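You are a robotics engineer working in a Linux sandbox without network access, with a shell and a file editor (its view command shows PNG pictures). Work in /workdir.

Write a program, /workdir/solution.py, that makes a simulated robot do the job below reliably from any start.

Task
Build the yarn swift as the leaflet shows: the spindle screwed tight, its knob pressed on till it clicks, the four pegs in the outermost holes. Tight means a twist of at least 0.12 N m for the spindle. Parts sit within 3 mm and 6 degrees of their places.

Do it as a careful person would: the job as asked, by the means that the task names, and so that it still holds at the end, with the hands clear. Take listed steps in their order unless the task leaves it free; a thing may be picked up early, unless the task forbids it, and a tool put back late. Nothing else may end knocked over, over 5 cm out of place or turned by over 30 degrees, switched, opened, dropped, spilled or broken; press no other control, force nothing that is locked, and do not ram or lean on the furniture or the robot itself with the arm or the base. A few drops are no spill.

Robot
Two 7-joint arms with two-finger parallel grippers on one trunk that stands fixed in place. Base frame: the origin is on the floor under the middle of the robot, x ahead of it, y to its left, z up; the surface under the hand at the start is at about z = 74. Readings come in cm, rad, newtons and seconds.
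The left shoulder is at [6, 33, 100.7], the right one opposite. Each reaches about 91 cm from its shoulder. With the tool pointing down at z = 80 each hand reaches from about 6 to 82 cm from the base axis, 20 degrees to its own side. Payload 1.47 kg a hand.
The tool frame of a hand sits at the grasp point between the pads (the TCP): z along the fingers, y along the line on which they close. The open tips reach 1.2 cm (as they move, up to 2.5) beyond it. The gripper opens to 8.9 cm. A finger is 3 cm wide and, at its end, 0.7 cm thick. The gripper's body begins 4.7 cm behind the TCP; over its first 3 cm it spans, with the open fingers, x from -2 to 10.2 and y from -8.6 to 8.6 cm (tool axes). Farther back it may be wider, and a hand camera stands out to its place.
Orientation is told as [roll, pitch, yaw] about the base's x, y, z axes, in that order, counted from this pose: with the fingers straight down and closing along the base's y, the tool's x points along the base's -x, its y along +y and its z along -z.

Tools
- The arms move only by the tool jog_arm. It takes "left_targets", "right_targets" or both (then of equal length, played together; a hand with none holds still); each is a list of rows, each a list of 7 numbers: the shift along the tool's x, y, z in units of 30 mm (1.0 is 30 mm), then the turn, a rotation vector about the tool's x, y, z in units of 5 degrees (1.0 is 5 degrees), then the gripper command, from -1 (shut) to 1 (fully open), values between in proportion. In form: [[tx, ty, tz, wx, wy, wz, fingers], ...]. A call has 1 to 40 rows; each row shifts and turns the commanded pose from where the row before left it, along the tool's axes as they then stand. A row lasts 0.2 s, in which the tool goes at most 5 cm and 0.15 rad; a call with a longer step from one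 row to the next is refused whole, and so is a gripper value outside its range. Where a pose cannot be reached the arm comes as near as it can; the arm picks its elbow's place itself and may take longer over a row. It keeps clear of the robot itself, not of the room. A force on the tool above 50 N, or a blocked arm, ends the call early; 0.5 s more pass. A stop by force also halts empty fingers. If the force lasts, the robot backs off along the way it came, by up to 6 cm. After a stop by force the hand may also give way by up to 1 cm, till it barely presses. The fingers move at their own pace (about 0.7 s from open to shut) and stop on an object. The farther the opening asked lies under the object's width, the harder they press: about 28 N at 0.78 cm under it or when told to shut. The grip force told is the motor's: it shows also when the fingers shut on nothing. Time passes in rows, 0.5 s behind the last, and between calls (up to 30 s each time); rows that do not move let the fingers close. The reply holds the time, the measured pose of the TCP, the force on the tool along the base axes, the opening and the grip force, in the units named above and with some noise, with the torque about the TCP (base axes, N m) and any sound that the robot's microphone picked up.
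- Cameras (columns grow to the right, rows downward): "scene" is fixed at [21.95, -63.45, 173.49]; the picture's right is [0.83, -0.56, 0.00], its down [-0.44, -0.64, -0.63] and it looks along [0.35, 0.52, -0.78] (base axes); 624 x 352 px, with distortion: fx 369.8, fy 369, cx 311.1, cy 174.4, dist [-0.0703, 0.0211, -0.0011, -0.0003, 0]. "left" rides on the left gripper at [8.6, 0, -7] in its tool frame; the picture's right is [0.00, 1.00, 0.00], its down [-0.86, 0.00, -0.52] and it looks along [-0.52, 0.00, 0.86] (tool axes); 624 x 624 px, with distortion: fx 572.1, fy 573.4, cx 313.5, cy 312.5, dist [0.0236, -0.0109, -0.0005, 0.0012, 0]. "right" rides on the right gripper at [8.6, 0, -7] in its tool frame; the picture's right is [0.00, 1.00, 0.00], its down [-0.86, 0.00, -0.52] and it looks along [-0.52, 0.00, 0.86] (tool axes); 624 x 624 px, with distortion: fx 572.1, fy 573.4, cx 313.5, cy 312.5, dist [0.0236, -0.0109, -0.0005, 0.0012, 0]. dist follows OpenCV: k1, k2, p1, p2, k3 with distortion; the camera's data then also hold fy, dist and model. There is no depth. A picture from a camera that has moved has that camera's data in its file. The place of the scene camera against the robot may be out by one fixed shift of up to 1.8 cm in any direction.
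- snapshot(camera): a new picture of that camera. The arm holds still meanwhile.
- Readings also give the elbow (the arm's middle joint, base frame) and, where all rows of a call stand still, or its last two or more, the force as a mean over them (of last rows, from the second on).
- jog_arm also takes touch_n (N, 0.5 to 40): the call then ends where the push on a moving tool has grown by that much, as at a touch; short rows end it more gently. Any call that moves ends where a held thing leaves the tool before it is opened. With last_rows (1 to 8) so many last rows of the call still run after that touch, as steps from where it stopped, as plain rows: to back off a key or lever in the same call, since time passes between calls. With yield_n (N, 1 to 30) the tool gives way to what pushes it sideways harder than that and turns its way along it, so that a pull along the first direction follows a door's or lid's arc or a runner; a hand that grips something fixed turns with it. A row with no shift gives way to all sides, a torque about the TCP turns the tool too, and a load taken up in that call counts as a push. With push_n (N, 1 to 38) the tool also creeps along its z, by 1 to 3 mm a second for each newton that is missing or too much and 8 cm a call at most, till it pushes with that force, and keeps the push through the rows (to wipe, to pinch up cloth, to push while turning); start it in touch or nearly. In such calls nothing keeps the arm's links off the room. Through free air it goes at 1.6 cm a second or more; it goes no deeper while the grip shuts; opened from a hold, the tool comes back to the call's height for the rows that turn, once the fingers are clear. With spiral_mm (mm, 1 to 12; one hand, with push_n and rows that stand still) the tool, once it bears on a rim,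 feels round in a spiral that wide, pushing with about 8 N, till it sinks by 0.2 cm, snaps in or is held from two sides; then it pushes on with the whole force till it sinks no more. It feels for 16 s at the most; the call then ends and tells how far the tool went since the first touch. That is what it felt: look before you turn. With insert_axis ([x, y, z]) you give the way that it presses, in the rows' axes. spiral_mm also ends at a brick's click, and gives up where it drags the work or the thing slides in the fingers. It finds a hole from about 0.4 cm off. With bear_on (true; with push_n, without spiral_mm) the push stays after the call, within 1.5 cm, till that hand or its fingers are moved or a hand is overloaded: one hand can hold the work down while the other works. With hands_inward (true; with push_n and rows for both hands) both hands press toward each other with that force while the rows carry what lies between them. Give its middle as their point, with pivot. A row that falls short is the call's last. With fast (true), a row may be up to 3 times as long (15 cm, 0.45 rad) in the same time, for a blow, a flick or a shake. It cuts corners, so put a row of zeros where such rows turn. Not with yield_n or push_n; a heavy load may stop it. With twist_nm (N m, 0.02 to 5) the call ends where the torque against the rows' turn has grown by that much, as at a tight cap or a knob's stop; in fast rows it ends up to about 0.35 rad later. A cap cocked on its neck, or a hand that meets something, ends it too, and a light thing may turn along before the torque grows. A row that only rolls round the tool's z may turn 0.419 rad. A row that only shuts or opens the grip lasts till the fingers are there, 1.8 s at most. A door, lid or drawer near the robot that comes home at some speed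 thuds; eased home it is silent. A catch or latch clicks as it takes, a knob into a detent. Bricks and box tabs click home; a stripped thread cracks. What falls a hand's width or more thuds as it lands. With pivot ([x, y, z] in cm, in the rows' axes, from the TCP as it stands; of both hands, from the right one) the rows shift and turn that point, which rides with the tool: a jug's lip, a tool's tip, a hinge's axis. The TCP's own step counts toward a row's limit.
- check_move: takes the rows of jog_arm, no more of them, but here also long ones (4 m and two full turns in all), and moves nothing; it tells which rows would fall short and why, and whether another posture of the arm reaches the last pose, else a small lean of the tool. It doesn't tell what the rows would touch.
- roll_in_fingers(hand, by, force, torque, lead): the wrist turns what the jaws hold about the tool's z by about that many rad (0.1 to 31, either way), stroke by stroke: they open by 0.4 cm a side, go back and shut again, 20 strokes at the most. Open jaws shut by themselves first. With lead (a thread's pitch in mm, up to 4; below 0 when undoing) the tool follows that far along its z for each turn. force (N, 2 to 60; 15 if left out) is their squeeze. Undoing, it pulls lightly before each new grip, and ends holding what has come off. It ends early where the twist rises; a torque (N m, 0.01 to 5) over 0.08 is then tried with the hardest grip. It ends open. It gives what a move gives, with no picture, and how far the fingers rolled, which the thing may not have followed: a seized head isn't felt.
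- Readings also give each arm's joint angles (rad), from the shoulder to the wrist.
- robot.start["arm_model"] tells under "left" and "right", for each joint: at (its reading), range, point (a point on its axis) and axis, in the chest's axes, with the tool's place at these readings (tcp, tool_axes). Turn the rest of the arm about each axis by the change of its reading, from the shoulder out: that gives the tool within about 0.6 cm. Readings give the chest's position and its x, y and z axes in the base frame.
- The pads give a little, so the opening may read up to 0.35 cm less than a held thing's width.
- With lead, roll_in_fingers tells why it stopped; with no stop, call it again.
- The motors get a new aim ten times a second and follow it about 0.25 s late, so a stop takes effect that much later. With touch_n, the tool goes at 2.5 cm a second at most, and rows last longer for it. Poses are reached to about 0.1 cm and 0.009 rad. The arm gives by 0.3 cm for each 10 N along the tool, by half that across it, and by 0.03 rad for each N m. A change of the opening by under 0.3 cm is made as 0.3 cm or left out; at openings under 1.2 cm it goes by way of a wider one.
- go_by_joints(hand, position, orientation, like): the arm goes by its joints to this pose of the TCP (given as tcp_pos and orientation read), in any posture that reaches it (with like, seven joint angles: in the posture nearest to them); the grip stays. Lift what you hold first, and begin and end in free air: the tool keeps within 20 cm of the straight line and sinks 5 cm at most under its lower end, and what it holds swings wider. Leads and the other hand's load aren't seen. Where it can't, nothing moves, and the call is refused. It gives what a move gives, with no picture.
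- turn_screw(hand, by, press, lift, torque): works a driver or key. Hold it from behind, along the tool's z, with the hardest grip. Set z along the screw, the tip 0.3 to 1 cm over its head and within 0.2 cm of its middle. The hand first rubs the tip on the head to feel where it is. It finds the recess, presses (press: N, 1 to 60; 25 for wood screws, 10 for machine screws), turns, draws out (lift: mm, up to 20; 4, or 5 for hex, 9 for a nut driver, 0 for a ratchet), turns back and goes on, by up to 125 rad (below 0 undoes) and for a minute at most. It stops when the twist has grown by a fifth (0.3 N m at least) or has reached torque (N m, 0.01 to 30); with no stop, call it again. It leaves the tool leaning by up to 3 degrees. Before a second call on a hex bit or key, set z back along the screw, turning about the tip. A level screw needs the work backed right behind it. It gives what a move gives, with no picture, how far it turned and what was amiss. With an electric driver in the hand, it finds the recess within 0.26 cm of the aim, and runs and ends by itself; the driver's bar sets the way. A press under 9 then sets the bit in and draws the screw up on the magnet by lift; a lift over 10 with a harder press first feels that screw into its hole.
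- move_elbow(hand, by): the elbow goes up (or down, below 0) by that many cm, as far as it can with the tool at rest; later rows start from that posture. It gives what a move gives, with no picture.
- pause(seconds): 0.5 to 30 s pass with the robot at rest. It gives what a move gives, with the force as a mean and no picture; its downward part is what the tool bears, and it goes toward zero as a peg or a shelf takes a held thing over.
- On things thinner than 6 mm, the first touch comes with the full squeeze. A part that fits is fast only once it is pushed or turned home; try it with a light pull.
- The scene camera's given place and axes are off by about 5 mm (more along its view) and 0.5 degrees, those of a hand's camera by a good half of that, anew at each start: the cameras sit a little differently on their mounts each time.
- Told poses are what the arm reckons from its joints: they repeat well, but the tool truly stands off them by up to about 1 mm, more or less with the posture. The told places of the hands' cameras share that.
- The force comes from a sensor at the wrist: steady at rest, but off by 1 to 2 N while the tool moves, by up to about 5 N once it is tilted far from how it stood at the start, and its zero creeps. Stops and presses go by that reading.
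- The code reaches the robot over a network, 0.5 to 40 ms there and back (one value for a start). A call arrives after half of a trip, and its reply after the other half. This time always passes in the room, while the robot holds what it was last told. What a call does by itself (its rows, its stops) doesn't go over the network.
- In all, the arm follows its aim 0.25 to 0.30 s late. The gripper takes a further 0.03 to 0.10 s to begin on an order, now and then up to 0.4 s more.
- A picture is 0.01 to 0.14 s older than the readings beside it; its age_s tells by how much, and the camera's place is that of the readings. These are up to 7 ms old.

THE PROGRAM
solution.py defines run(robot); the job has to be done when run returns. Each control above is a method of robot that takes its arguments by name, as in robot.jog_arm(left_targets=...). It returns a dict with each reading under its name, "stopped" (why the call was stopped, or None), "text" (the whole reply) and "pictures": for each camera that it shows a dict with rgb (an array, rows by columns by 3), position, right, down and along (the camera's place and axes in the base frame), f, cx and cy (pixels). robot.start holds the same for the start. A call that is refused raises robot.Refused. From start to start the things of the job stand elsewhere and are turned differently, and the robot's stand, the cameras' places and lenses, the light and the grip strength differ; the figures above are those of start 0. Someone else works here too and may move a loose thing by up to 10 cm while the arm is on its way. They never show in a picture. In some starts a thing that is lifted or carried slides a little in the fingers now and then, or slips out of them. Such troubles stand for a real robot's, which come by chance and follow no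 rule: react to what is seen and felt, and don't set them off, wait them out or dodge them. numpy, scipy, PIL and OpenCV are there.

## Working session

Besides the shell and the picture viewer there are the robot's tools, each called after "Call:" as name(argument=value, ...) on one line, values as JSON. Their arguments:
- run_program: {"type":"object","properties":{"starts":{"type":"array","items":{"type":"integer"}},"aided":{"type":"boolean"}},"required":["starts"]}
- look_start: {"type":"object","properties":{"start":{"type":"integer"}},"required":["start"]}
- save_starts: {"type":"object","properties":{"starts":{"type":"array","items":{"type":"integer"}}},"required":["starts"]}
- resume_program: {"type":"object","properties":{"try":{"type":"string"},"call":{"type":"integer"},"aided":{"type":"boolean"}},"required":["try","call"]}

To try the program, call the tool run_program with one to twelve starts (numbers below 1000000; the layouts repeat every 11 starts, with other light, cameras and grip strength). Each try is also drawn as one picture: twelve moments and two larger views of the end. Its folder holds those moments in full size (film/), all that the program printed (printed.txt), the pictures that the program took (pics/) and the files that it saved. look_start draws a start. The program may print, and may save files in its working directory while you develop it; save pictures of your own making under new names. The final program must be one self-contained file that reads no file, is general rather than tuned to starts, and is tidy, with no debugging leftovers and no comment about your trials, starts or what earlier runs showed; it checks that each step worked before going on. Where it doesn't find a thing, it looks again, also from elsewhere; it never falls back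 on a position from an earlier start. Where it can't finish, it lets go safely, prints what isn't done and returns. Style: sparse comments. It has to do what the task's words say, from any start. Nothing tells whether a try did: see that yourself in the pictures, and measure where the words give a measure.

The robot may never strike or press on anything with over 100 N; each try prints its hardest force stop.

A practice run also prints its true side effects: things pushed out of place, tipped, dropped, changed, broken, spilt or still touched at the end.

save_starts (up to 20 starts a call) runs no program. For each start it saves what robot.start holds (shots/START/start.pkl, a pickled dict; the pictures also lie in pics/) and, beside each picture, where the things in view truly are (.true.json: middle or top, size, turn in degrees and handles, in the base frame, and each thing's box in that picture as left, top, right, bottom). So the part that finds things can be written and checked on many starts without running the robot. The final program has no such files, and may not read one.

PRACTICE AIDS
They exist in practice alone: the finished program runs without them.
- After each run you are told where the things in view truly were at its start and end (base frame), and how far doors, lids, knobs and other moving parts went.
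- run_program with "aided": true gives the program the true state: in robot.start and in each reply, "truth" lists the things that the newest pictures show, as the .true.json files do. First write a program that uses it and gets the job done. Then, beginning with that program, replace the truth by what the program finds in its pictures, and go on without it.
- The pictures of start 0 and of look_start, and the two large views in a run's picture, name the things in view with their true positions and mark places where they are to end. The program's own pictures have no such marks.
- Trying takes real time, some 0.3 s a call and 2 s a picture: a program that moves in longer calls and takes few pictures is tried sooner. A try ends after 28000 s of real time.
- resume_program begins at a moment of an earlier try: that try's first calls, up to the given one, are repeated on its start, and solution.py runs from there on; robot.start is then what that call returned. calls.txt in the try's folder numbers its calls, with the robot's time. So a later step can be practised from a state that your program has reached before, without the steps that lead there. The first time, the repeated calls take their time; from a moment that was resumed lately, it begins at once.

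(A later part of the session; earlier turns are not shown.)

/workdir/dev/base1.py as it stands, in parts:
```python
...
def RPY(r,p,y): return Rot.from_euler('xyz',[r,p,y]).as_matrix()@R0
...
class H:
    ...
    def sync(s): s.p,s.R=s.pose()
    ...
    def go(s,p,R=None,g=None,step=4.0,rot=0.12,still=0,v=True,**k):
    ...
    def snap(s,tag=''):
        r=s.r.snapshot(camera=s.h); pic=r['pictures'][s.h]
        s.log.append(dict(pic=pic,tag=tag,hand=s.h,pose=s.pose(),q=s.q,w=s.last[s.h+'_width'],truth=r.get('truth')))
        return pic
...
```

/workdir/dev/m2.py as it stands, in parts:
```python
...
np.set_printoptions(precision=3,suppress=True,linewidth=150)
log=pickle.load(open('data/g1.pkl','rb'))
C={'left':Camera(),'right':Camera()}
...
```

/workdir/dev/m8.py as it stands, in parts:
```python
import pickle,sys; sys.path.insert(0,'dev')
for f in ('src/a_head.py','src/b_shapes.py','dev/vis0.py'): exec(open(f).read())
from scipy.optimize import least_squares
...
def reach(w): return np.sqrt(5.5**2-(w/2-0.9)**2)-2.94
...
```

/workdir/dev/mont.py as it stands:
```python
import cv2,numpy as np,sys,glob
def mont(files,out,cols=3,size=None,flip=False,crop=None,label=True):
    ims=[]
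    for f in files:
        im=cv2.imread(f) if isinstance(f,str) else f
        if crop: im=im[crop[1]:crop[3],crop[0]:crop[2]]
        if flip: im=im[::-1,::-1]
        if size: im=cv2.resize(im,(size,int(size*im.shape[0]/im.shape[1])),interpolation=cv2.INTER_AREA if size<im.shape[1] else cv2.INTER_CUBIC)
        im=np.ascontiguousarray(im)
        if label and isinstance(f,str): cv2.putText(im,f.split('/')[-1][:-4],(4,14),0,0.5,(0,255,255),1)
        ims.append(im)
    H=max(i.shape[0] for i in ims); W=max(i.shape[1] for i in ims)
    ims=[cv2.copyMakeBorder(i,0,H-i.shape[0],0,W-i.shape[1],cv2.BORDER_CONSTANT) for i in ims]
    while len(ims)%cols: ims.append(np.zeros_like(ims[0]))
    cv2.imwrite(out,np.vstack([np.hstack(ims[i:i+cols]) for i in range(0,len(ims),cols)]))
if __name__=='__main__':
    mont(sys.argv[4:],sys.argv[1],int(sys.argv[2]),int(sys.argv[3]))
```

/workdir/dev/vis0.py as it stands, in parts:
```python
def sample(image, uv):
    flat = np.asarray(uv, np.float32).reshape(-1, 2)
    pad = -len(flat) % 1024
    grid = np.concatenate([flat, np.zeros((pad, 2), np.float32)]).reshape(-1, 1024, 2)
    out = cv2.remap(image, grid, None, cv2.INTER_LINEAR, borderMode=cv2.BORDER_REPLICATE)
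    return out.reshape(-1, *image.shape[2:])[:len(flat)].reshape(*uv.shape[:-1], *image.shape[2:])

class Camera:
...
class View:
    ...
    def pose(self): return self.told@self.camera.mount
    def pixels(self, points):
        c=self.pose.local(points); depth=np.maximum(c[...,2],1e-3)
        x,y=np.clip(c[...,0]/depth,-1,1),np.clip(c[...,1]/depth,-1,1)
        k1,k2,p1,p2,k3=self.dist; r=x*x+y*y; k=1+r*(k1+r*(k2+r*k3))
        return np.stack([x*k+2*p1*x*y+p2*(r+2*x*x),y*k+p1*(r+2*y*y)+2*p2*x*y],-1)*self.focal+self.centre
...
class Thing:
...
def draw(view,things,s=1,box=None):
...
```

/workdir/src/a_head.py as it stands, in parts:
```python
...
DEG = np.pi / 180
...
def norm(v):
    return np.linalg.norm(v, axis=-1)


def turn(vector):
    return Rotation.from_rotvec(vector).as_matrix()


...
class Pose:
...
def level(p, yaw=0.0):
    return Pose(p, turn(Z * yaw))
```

View /workdir/v/a.png

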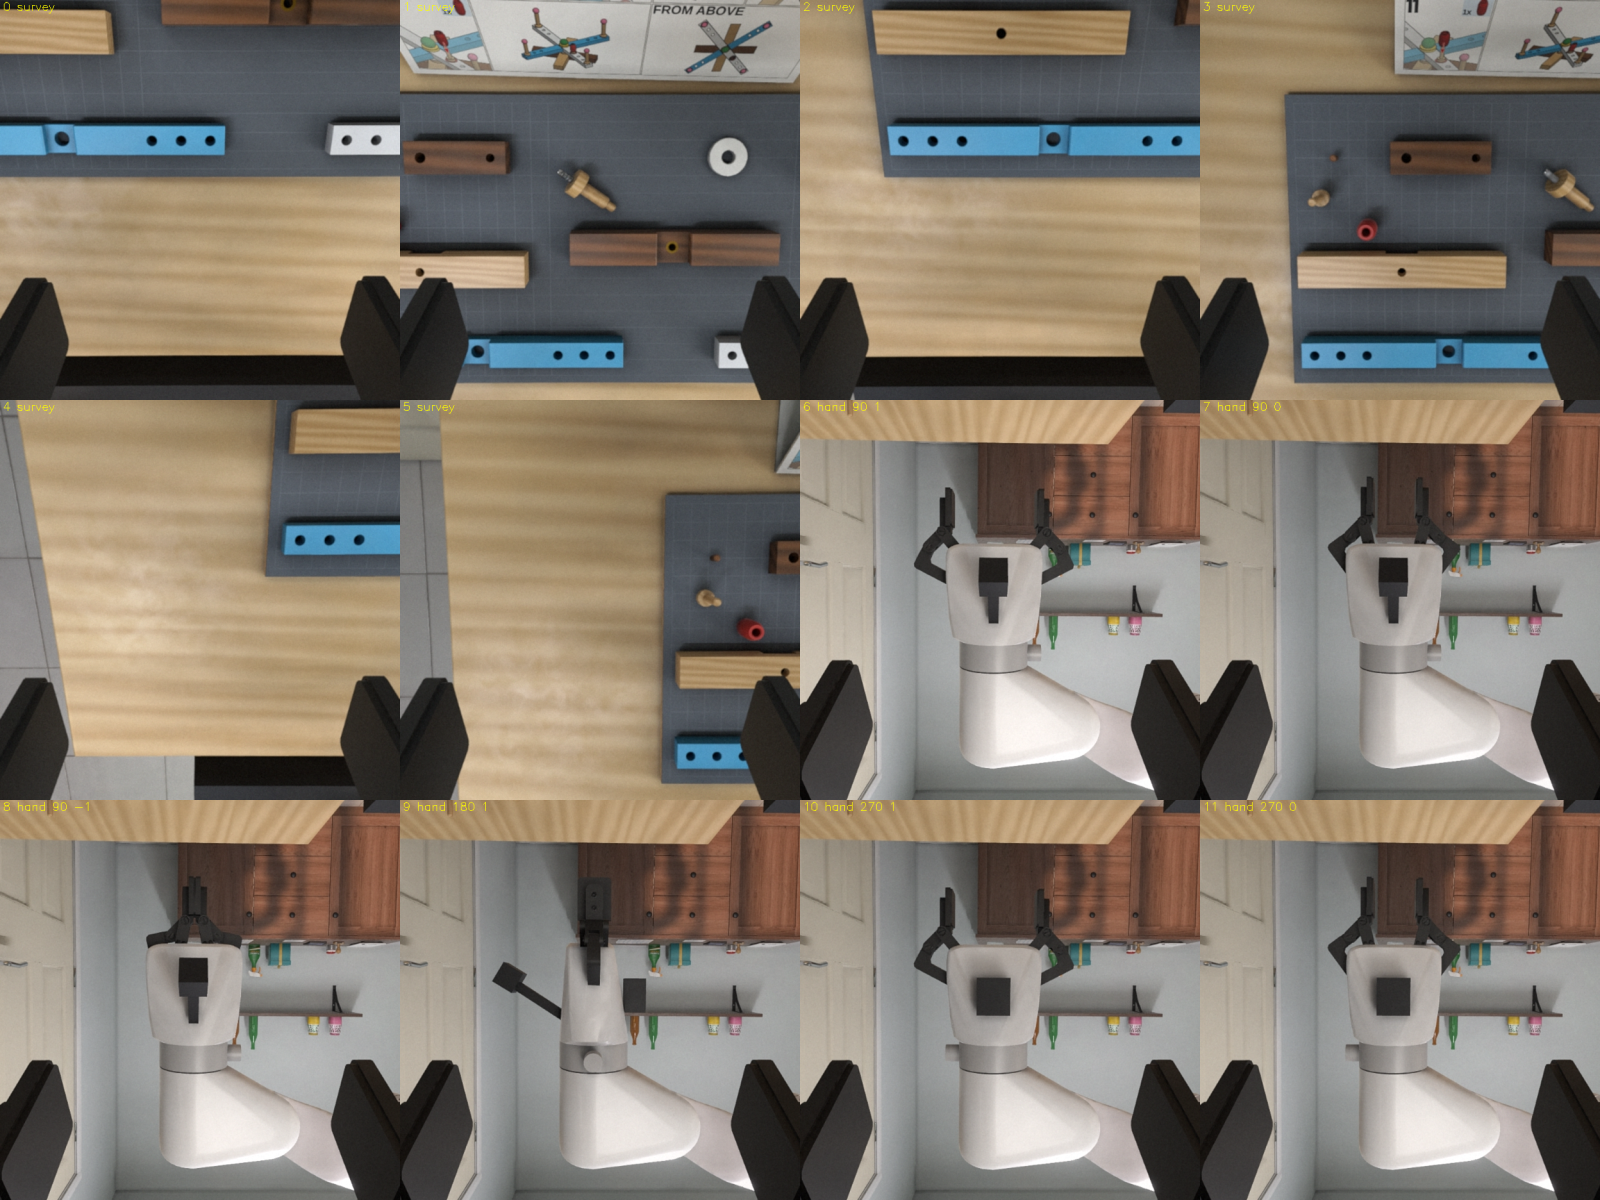

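View /workdir/v/b.png

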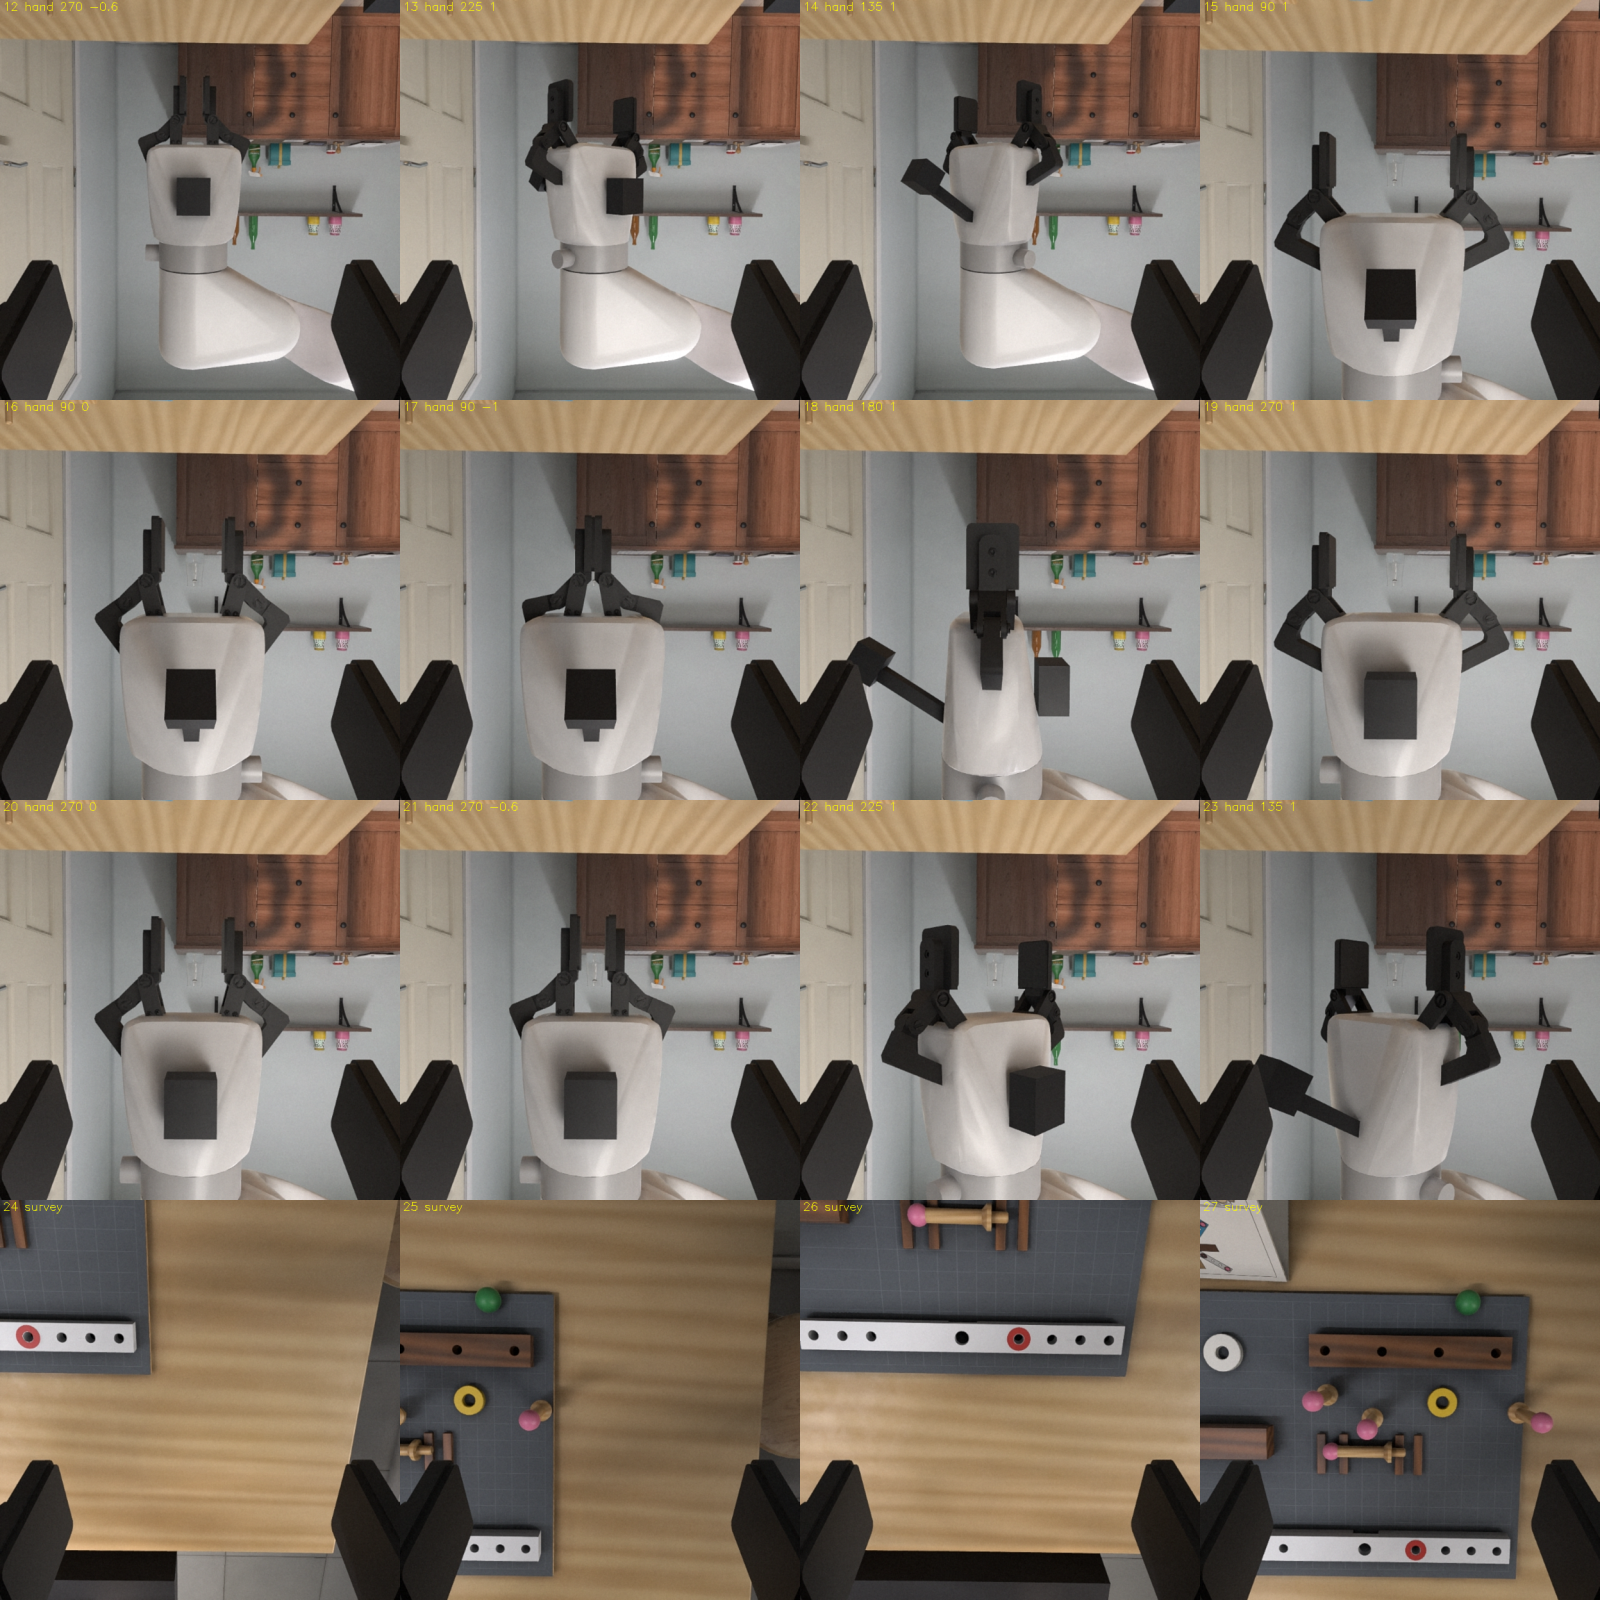

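```bash
cd /workdir && cat > dev/m9.py <<'E'
import pickle,sys; sys.path.insert(0,'dev')
for f in ('src/a_head.py','src/b_shapes.py','dev/vis0.py'): exec(open(f).read())
from mont import mont
log=pickle.load(open('data/h1.pkl','rb'))
c=Camera(); c.mount=Pose([-0.006,0.099,-0.603],turn(np.array([-0.079,0.145,-0.266])*DEG))
ims=[]
for i,ax,ur,zr in ((15,1,(-10,10),(-14,4)),(16,1,(-10,10),(-14,4)),(17,1,(-10,10),(-14,4)),(9,0,(-14,14),(-30,4)),(18,0,(-8,12),(-14,4)),(10,1,(-14,14),(-30,4))):
    l=log[i]; v=View(l['pic'],c,None,0); T=Pose(*l['other'][0]); s=560/(ur[1]-ur[0])
    u,z=np.meshgrid(np.arange(560)/s+ur[0],np.arange(int((zr[1]-zr[0])*s))/s+zr[0])
    P=np.zeros(u.shape+(3,)); P[...,ax]=u; P[...,2]=z
    im=sample(v.rgb,v.pixels(T(P))); im=np.ascontiguousarray((255*(im/255.)**0.6).astype(np.uint8)[...,::-1])
    for a in range(ur[0],ur[1],2):
        x=int((a-ur[0])*s); cv2.putText(im,str(a),(x-5,12),0,0.35,(0,0,255))
        for b in range(zr[0],zr[1],2):
            y=int((b-zr[0])*s); cv2.circle(im,(x,y),1,(0,255,0),-1); cv2.putText(im,str(b),(0,y+4),0,0.35,(0,0,255))
    cv2.putText(im,f"w={l['other'][1]}",(400,40),0,0.5,(255,0,0)); ims.append(im)
mont(ims,'v/a.png',3)
E
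python3 dev/m9.py
```

```text
(no output)
```

View /workdir/v/a.png

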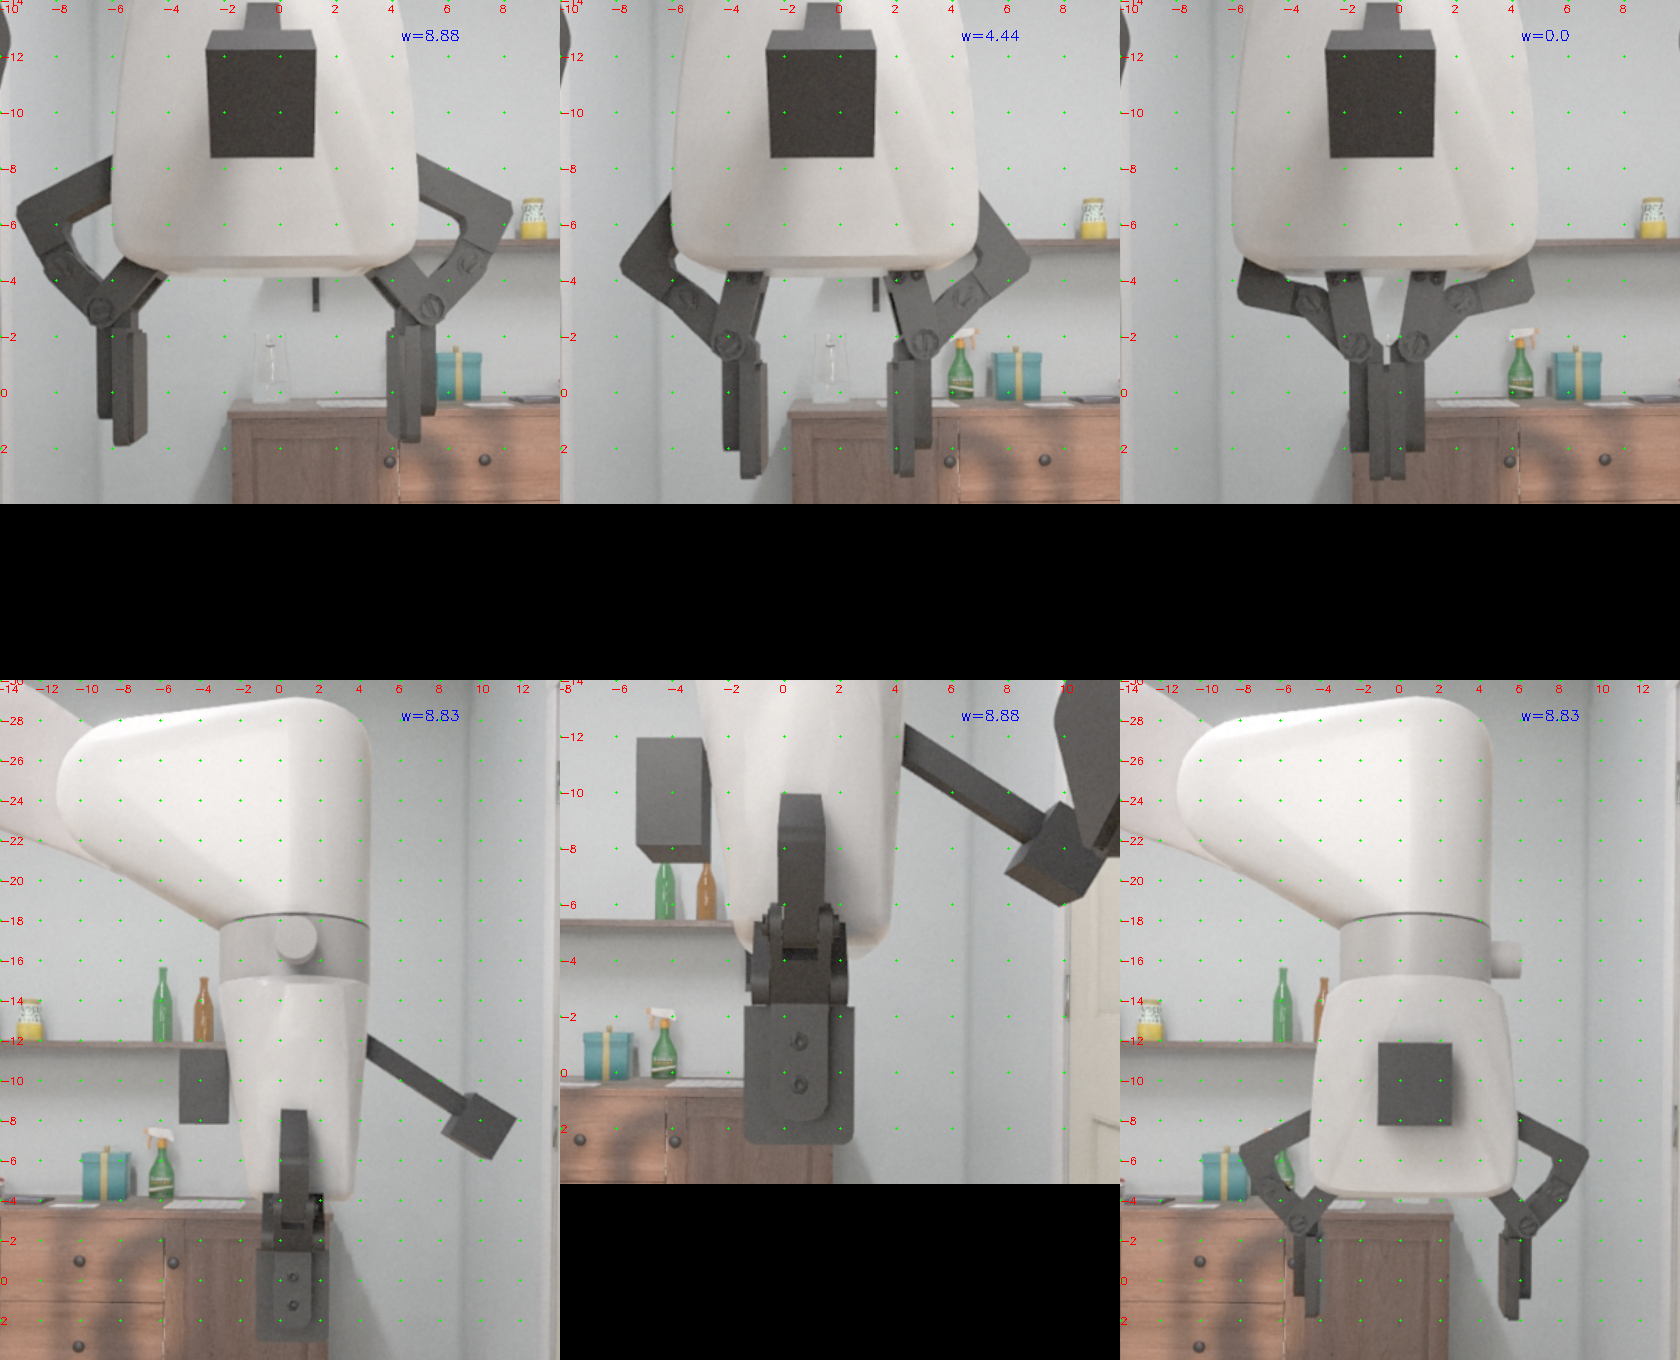

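```bash
cd /workdir
cat > dev/m10.py <<'E'
import pickle,sys; sys.path.insert(0,'dev')
for f in ('src/a_head.py','src/b_shapes.py','dev/vis0.py'): exec(open(f).read())
from mont import mont
np.set_printoptions(precision=2,suppress=True,linewidth=170)
C={'left':Camera(),'right':Camera()}
C['left'].mount=Pose([-0.074,-0.245,-0.068],turn(np.array([-0.148,0.104,0.16])*DEG)); C['right'].mount=Pose([-0.006,0.099,-0.603],turn(np.array([-0.079,0.145,-0.266])*DEG))
H=[View(l['pic'],C[l['hand']],None,0) for l in pickle.load(open('data/h1.pkl','rb'))]
G=[View(l['pic'],C[l['hand']],None,0) for l in pickle.load(open('data/g1.pkl','rb'))]
def ortho(v,z,xr,yr,s):
    y,x=np.meshgrid(yr[1]-np.arange(int((yr[1]-yr[0])*s))/s,xr[1]-np.arange(int((xr[1]-xr[0])*s))/s)
    im=sample(v.rgb,v.pixels(np.stack([x+65,y-3,0*x+z],-1))); im=np.ascontiguousarray((255*(im/255.)**0.7).astype(np.uint8)[...,::-1])
    for b in range(yr[0],yr[1]+1):
        if b%2==0: cv2.putText(im,str(b),(int((yr[1]-b)*s)-8,12),0,0.4,(0,255,255))
        for a in range(xr[0],xr[1]+1):
            cv2.circle(im,(int((yr[1]-b)*s),int((xr[1]-a)*s)),1,(0,255,0),-1); cv2.putText(im,str(a),(0,int((xr[1]-a)*s)+4),0,0.4,(0,255,255))
    return im
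if __name__=='__main__':
  mont([ortho(H[27],76.9,(7,18),(-42,-15),30),ortho(H[3],76.9,(7,18),(13,40),30),ortho(H[27],75.5,(-5,6),(-36,-9),30),ortho(G[17],76.4,(7,18),(13,40),30),ortho(G[41],75.5,(-5,6),(-36,-9),30),ortho(G[18],76.4,(7,18),(13,40),30)],'v/a.png',2)
E
python3 dev/m10.py
```

```text
(no output)
```

View /workdir/v/a.png

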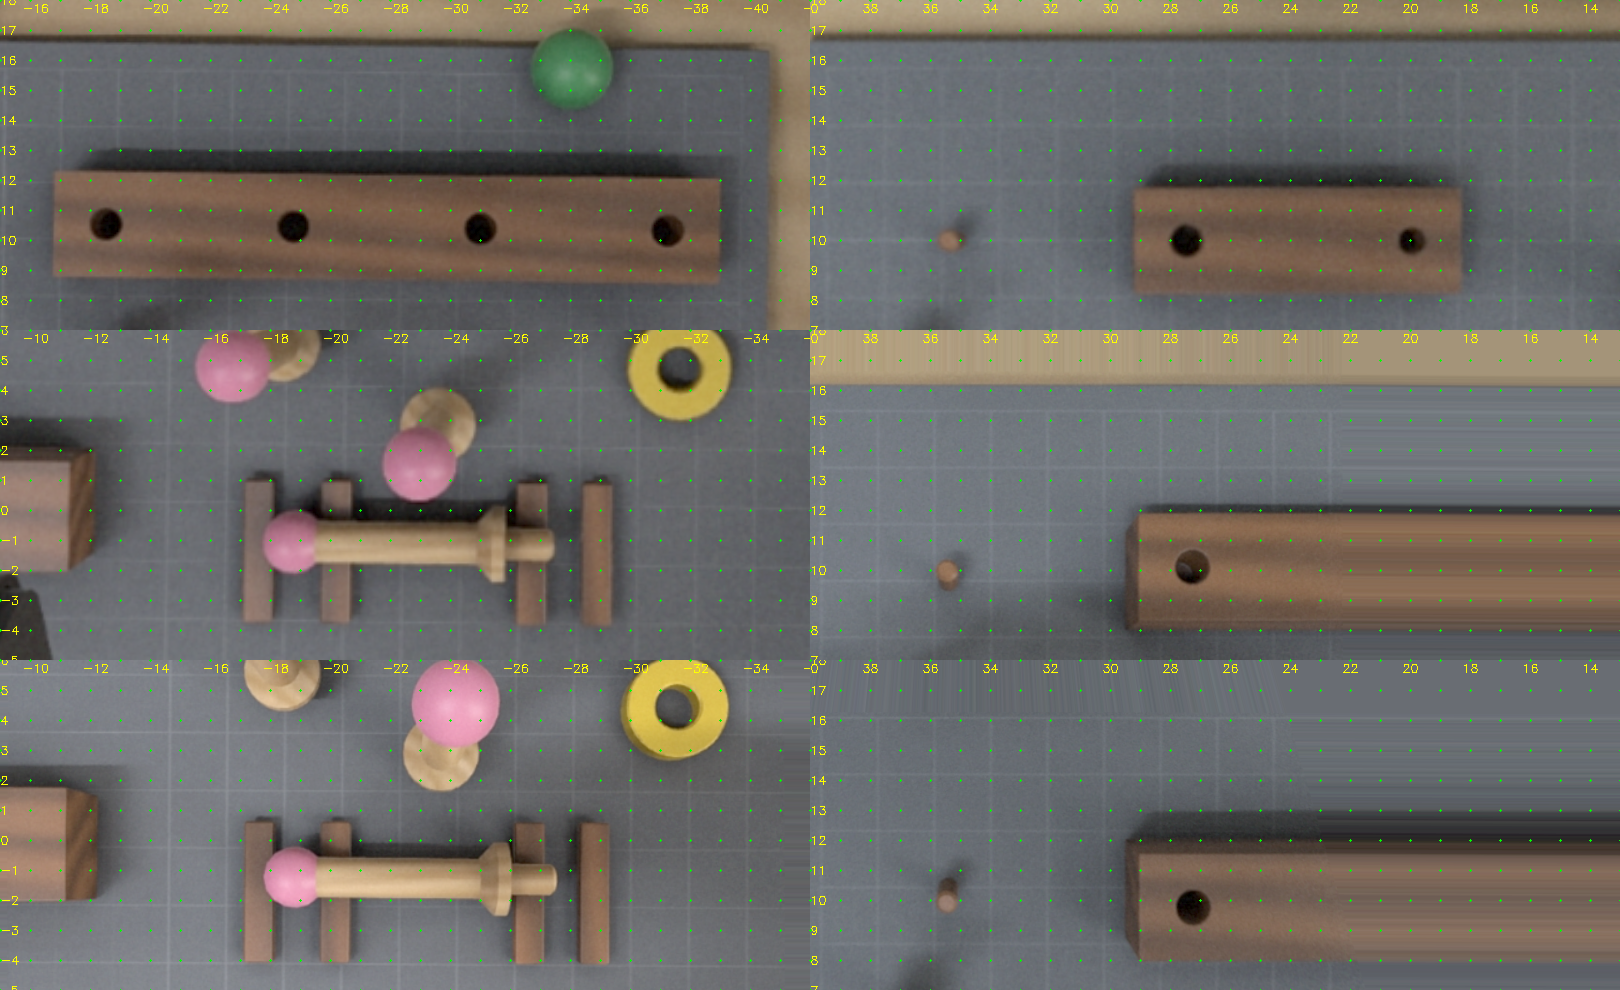

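```bash
cd /workdir
cat > dev/m11.py <<'E'
exec(open('dev/m10.py').read().split("if __name__")[0])
def lying(c,az,tilt,L):
    R=turn(Z*az*DEG)@turn(Y*tilt*DEG); return Pose(np.array(c)-R[:,2]*L/2,R)
T=[('crank pin',level([70.7,33.8,74.9]),[17,18,19,20]),('crank grip',level([67.2,28.8,74.9]),[17,18,19,20]),('knob',level([81.1,-36.8,74.9]),[44,46,47,48]),('washer',level([75.1,-9.1,74.9]),[39,40]),('hub disc',level([69.8,-34.3,74.9]),[44,45]),('peg',lying([64,-25.3,76.1],90,89,9.6),[41,42,43]),('spindle',lying([71.4,6.6,76.1],-128,103,7.7),[21,22,23])]
ims=[]
for k,p,idx in T:
    t=Thing(k,p); V=[G[i] for i in idx]
    res=fit([t],V,reaches=(16,12,8,5,3,3)); print(k,t.pose.p,t.pose.axis)
    for v in V[:4] if k in('crank pin','crank grip','knob') else V[:2]:
        u=Thing(k,t.pose); fit([u],[v],reaches=(8,5,3),sig=np.array([.1,.1,.02,.01,.01,.01]))
        c=v.pixels(u.pose(u.shape.middle)); r=int(u.shape.radius*572/norm(v.pose.p-u.pose.p))+4
        x0,y0=np.clip((c-r).astype(int),0,624-2*r)
        ims.append(cv2.resize(draw(v,[u],s=330/(2*r),box=(x0,y0,2*r,2*r)),(330,330)))
mont(ims,'v/a.png',5)
E
python3 dev/m11.py
```

```text
crank pin [70.67 33.77 75.11] [ 0.01 -0.    1.  ]
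crank grip [67.18 28.76 75.01] [ 0. -0.  1.]
knob [ 80.96 -36.49  75.06] [ 0.19 -0.06  0.98]
washer [74.94 -9.57 75.05] [0.04 0.17 0.98]
hub disc [ 69.84 -34.02  75.12] [-0.06 -0.02  1.  ]
peg [ 64.05 -30.01  76.02] [0.01 1.   0.01]
spindle [73.68  9.78 76.97] [-0.57 -0.8  -0.19]
```

View /workdir/v/a.png

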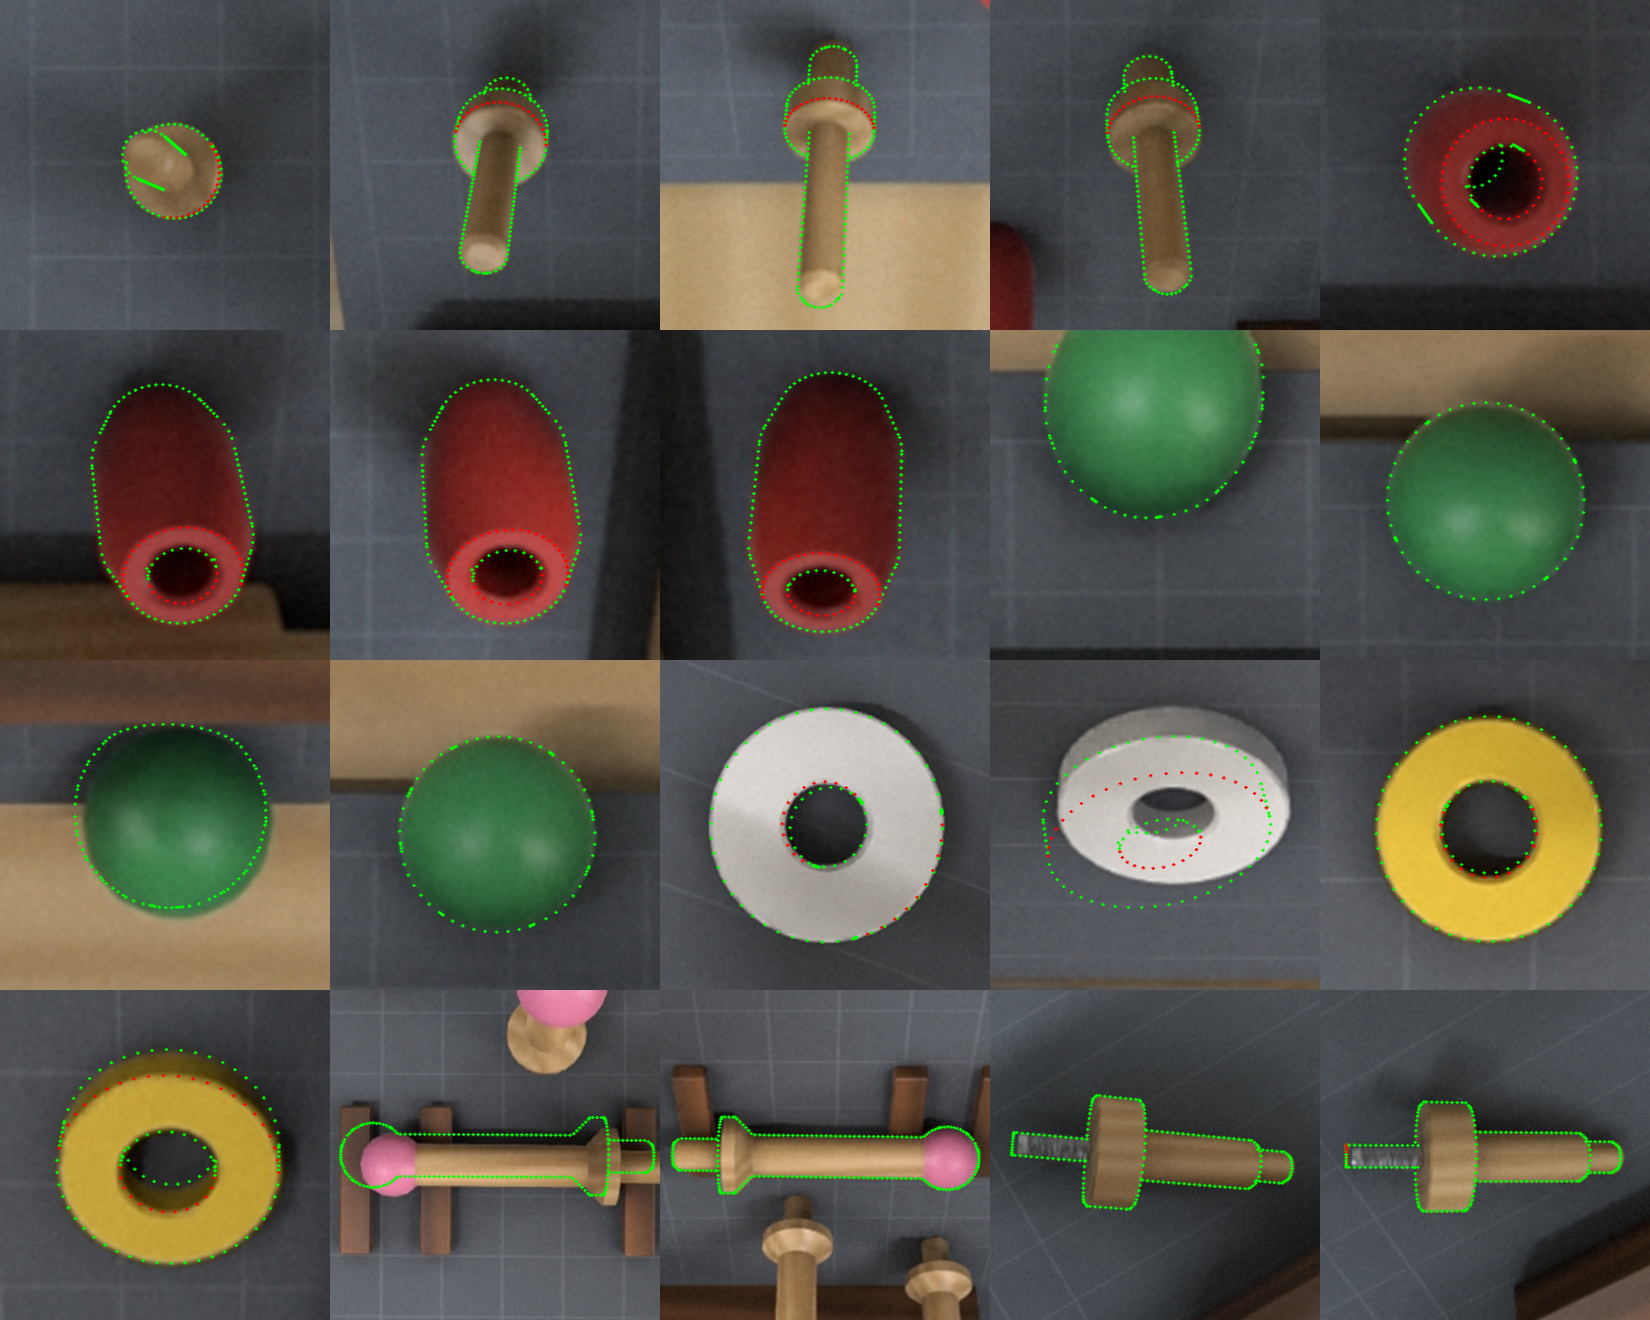

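```bash
cd /workdir && cat > dev/pb.py <<'E'
X,Y,Z=np.eye(3)
np.set_printoptions(precision=2,suppress=True,linewidth=170)
def reachw(w): return np.sqrt(5.5**2-(w/2-0.9)**2)-2.94
def G(w): return w/4.45-1
def mv(h,p,R=None,w=None,**k): return h.go(p,R,g=None if w is None else G(w),v=False,**k)
def fine(h,p,R=None):
    R=h.R if R is None else R
    mv(h,p,R,still=2)
    for i in range(4):
        h.sync(); e=np.linalg.norm(h.p-p)
        if e<0.035: break
        mv(h,p,R,still=2)
    h.sync(); h.R=R if 0 else h.R
def show(h,tag):
    r=h.last; print(tag,np.array(r[h.h+'_tcp_pos']),'F',r[h.h+'_contact_force'],'T',r[h.h+'_torque'],'w',r[h.h+'_width'],r[h.h+'_grasp_force'],(r['stopped'] or '')[:90],[l for l in r['text'].split('\n') if 'sound' in l.lower() or 'hear' in l.lower()])
def truth(robot,*names,cam='scene'):
    t=robot.snapshot(camera=cam)['truth']; t=t['things'] if isinstance(t,dict) else t
    for x in t:
        if any(n in x['name'] for n in names): print('  T',x['name'],x['centre'],x['yaw'],x['tilt'],{a:b for a,b in x.items() if a not in('name','centre','size','yaw','tilt','foot_top_z','box')} or '')
def quiet(robot):
    L,Rr=H(robot,'left'),H(robot,'right'); return L,Rr
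E
cat > dev/p2.py <<'E'
def run(robot):
    L,Rr=quiet(robot)
    mv(L,[48,20,100],RPY(0,0,90*D)); mv(L,[52,20,95],RPY(0,0,180*D))
    mv(L,[62.5,20.5,86],RPY(0,0,270*D),w=5.6); fine(L,[62.5,20.5,80.5]); mv(L,[62.5,20.5,77.9],step=1); fine(L,[62.5,20.5,77.9],RPY(0,0,270*D))
    mv(L,L.p,w=0,still=5); show(L,'grip')
    mv(L,[62.5,20.5,84],step=2); show(L,'lift'); truth(robot,'cross')
    mv(L,[55,10,90],RPY(0,0,180*D)); mv(L,[60.5,-3,84]); fine(L,[60.5,-3,80.7],RPY(0,0,180*D)); L.snap('over'); truth(robot,'cross',cam='left')
    mv(L,L.p-Z*3.2,step=0.3,touch_n=6); show(L,'down'); print(L.last['text'][:600])
    mv(L,L.p,w=5.6,still=5); mv(L,L.p+Z*10); truth(robot,'cross','swift foot')
    ax=np.array([-0.58,-0.785,-0.22]); ax/=np.linalg.norm(ax); c=np.array([71.4,6.6,76.1]); o=c-3.85*ax
    az=np.arctan2(ax[1],ax[0]); lean=50*D
    R=RPY(0,lean,az)
    print('tool z',R[:,2],'x',R[:,0])
    tip=o+5.25*ax; tip[2]=74.9+1.55*np.sin(lean)+0.15
    p=tip-R[:,2]*reachw(1.4)
    mv(L,p-R[:,2]*6+Z*6,R,w=3.2); mv(L,p-R[:,2]*3+Z*2,R,still=3); L.snap('pre'); mv(L,p,step=1,touch_n=5); show(L,'at'); fine(L,p,R)
    mv(L,L.p,w=0,still=5); show(L,'grip'); L.snap('held'); truth(robot,'spindle',cam='left')
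    P,Q=L.pose(); oo,aa=Q.T@(o-P),Q.T@ax
    mv(L,L.p+Z*14,step=2,still=3); L.snap('lifted'); truth(robot,'spindle',cam='left')
    phi=np.arctan2(-aa[0],-aa[2]); R2=RPY(0,-phi,270*D); print('phi',phi/D,R2@aa)
    goal=np.array([65,-3,77.3])-R2@oo
    mv(L,[62,12,95],RPY(0,0,250*D)); mv(L,goal+Z*6,R2); fine(L,goal+Z*0.4,R2); L.snap('over'); truth(robot,'spindle',cam='left')
    mv(L,L.p-Z*2.4,step=0.2,touch_n=4); show(L,'in'); print(goal); L.snap('in'); truth(robot,'spindle',cam='left')
    mv(L,L.p,w=3.2,still=5); L.snap('let go'); truth(robot,'spindle',cam='left')
    mv(L,L.p-R2[:,2]*4+Z*6,still=3); L.snap('away'); truth(robot,'spindle','foot',cam='left')
    pickle.dump(L.log,open('log.pkl','wb'))
E
cat dev/base1.py dev/pb.py dev/p2.py > solution.py
```

```text
(no output)
```

Call:
run_program(starts=[1], aided=true)

```text
start 1: the program ran to its end; ended at 74 s after 56 calls; force stops 2, the hardest at 53 N; side effects: none; picture: runs/009_start1/film.png
truly, at the start (base frame, cm): cross foot middle [62.5, 25.0, 76.1], turned -90.0 degrees; glide washer middle [75.1, -9.1, 75.3], turned -67.0 degrees; blue swift arm middle [52.5, 19.5, 75.8], turned -90.0 degrees; white swift arm middle [52.5, -25.5, 75.8], turned -90.0 degrees; hub disc middle [69.8, -34.3, 75.3], turned -147.0 degrees; skein peg middle [70.6, -21.2, 79.7], turned 99.0 degrees; skein peg middle [64.0, -25.3, 76.1], turned -1.0 degrees; skein peg middle [68.0, -26.3, 79.7], turned -89.0 degrees; skein peg middle [68.9, -42.8, 79.7], turned -48.0 degrees; crank pin middle [70.7, 33.8, 78.0], turned -105.0 degrees; crank grip middle [67.2, 28.8, 76.7], turned 107.0 degrees; spindle middle [71.4, 6.6, 76.1], turned -176.0 degrees; spindle knob middle [81.1, -36.8,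 76.1], turned -1.0 degrees; swift foot middle [65.0, -3.0, 76.1], turned -90.0 degrees; swift work board middle [65.0, -3.0, 75.4], turned -90.0 degrees
truly, at the end (base frame, cm): cross foot middle [59.1, 19.6, 76.1], turned -89.0 degrees; glide washer middle [75.1, -9.1, 75.3], turned -67.0 degrees; blue swift arm middle [52.5, 19.5, 75.8], turned -90.0 degrees; white swift arm middle [52.5, -25.5, 75.8], turned -90.0 degrees; hub disc middle [69.8, -34.3, 75.3], turned -147.0 degrees; skein peg middle [70.6, -21.2, 79.7], turned 99.0 degrees; skein peg middle [64.0, -25.3, 76.1], turned -1.0 degrees; skein peg middle [68.0, -26.3, 79.7], turned -89.0 degrees; skein peg middle [68.9, -42.8, 79.7], turned -48.0 degrees; crank pin middle [70.7, 33.8, 78.0], turned -105.0 degrees; crank grip middle [67.2, 28.8, 76.7], turned 107.0 degrees; spindle middle [64.8, -3.1, 79.9], turned 110.0 degrees; spindle knob middle [81.1, -36.8, 76.1], turned -1.0 degrees; swift foot middle [64.8, -3.1, 76.1], turned -89.0 degrees; swift work board middle [65.0, -3.0, 75.4], turned -90.0 degrees; swift leaflet middle [93.4, 4.5, 87.3], turned -91.0 degrees
grip [62.47 20.4  77.64] F [0.5, 0.3, -0.1] T [-0.03, 0.06, 0.0] w 2.71 16.8  []
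lift [62.46 20.48 83.73] F [0.5, 0.3, -0.5] T [-0.04, 0.07, 0.01] w 2.71 16.7  []
  T cross foot [59.1, 19.6, 76.1] -89.0 0 
  T cross foot [59.1, 19.6, 76.1] -89.0 0 
down [60.5  -3.01 77.51] F [0.5, 0.0, 0.5] T [0.0, 0.04, -0.01] w 2.71 16.3  []
clock: 36.4
left_tcp_pos: [60.5, -3.01, 77.51]
left_orientation: [0.002, 0.0, 3.142]
left_contact_force: [0.5, 0.0, 0.5]
left_torque: [0.0, 0.04, -0.01]
left_width: 2.71
left_grasp_force: 16.3
left_joint angles: [0.581, 0.848, 0.002, 1.353, 0.0, 0.939, 0.583]
left_elbow: [27.3, 18.99, 116.08]
right_tcp_pos: [32.67, -62.93, 104.05]
right_orientation: [-0.007, 0.0, -0.009]
right_contact_force: [0.0, 0.0, 0.2]
right_torque: [0.0, 0.01, 0.01]
right_width: 8.88
right_grasp_force: 0.1
right_joint angles: [-0.991, -0.272, 0.133, 2.108, 0.033, 1.297, 2.278]
right_elbow: [5.01, -30.21, 130.3]
left join
  T cross foot [59.1, 19.6, 76.1] -89.0 0 
  T swift foot [65.0, -3.0, 76.1] -90.0 0 
tool z [ 0.46  0.62 -0.64] x [0.38 0.52 0.77]
at [69.54  3.91 78.05] F [1.6, -0.2, 3.0] T [0.01, 0.08, 0.0] w 3.17 0.0  []
grip [69.2   3.89 77.76] F [0.0, 1.0, 6.5] T [0.06, 0.08, 0.0] w 1.36 23.7  []
  T spindle [71.3, 6.6, 76.1] 178.0 103 
  T spindle knob [81.1, -36.8, 76.1] -1.0 0 
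  T spindle [71.3, 6.6, 89.6] 178.0 102 
  T spindle knob [81.1, -36.8, 76.1] -1.0 0 
phi 52.62586760800248 [0. 0. 1.]
  T spindle [64.9, -2.8, 81.5] 107.0 1 
  T spindle knob [81.1, -36.8, 76.1] -1.0 0 
in [64.9  -0.65 83.  ] F [0.2, 0.4, 0.2] T [-0.05, -0.02, 0.0] w 1.36 23.7 stopped in row 12 (left hand): the force on the tool changed by as much as was asked; the  []
[64.84 -0.61 84.19]
  T spindle [64.9, -2.8, 79.9] 107.0 1 
  T spindle knob [81.1, -36.8, 76.1] -1.0 0 
  T spindle [64.8, -3.1, 79.9] 110.0 0 
  T spindle knob [81.1, -36.8, 76.1] -1.0 0 
  T cross foot [59.1, 19.6, 76.1] -89.0 0 
  T spindle [64.8, -3.1, 79.9] 110.0 0 
  T spindle knob [81.1, -36.8, 76.1] -1.0 0 
  T swift foot [64.8, -3.1, 76.1] -89.0 0
```

```bash
cd /workdir && cat >> dev/pb.py <<'E'
def where(robot,name,cam='left'):
    t=robot.snapshot(camera=cam)['truth']; t=t['things'] if isinstance(t,dict) else t
    return [(np.array(x['centre']),x['yaw']*D) for x in t if name in x['name']]
E
python3 - <<'E'
s=open('/workdir/dev/p2.py').read()
a=s.index("    mv(L,[62.5,20.5,86]"); b=s.index("    mv(L,L.p,w=0,still=5); show(L,'grip')")
s=s[:a]+"""    mv(L,[62.5,20.5,86],RPY(0,0,270*D),w=5.6,still=3); c,yaw=where(robot,'cross')[0]; print(c,yaw/D)
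    Rg=RPY(0,0,yaw); g=c+4.5*np.array([np.cos(yaw),np.sin(yaw),0]); g[2]=77.9
    fine(L,g+Z*2.6,Rg); mv(L,g,step=1,touch_n=6); fine(L,g,Rg)
"""+s[b:]
s=s.replace("mv(L,[62.5,20.5,84],step=2)","mv(L,L.p+6*Z,step=2)")
s=s.replace("    pickle.dump","""    Rv=RPY(0,0,180*D); mv(L,[65,-3,92],Rv,w=3.2); fine(L,[65,-3,83.0],Rv); L.snap('pre screw')
    for i in range(3):
        L.last=robot.roll_in_fingers(hand='left',by=6.3,force=15,torque=0.05,lead=1.5); show(L,'roll'); print([l for l in L.last['text'].split('\\n') if not l.startswith(('left_','right_','chest'))]); L.snap('rolled'); truth(robot,'spindle','foot',cam='left')
    pickle.dump""").replace("; print(L.last['text'][:600])","")
open('/workdir/dev/p2.py','w').write(s)
E
cat dev/base1.py dev/pb.py dev/p2.py > solution.py
```

```text
(no output)
```

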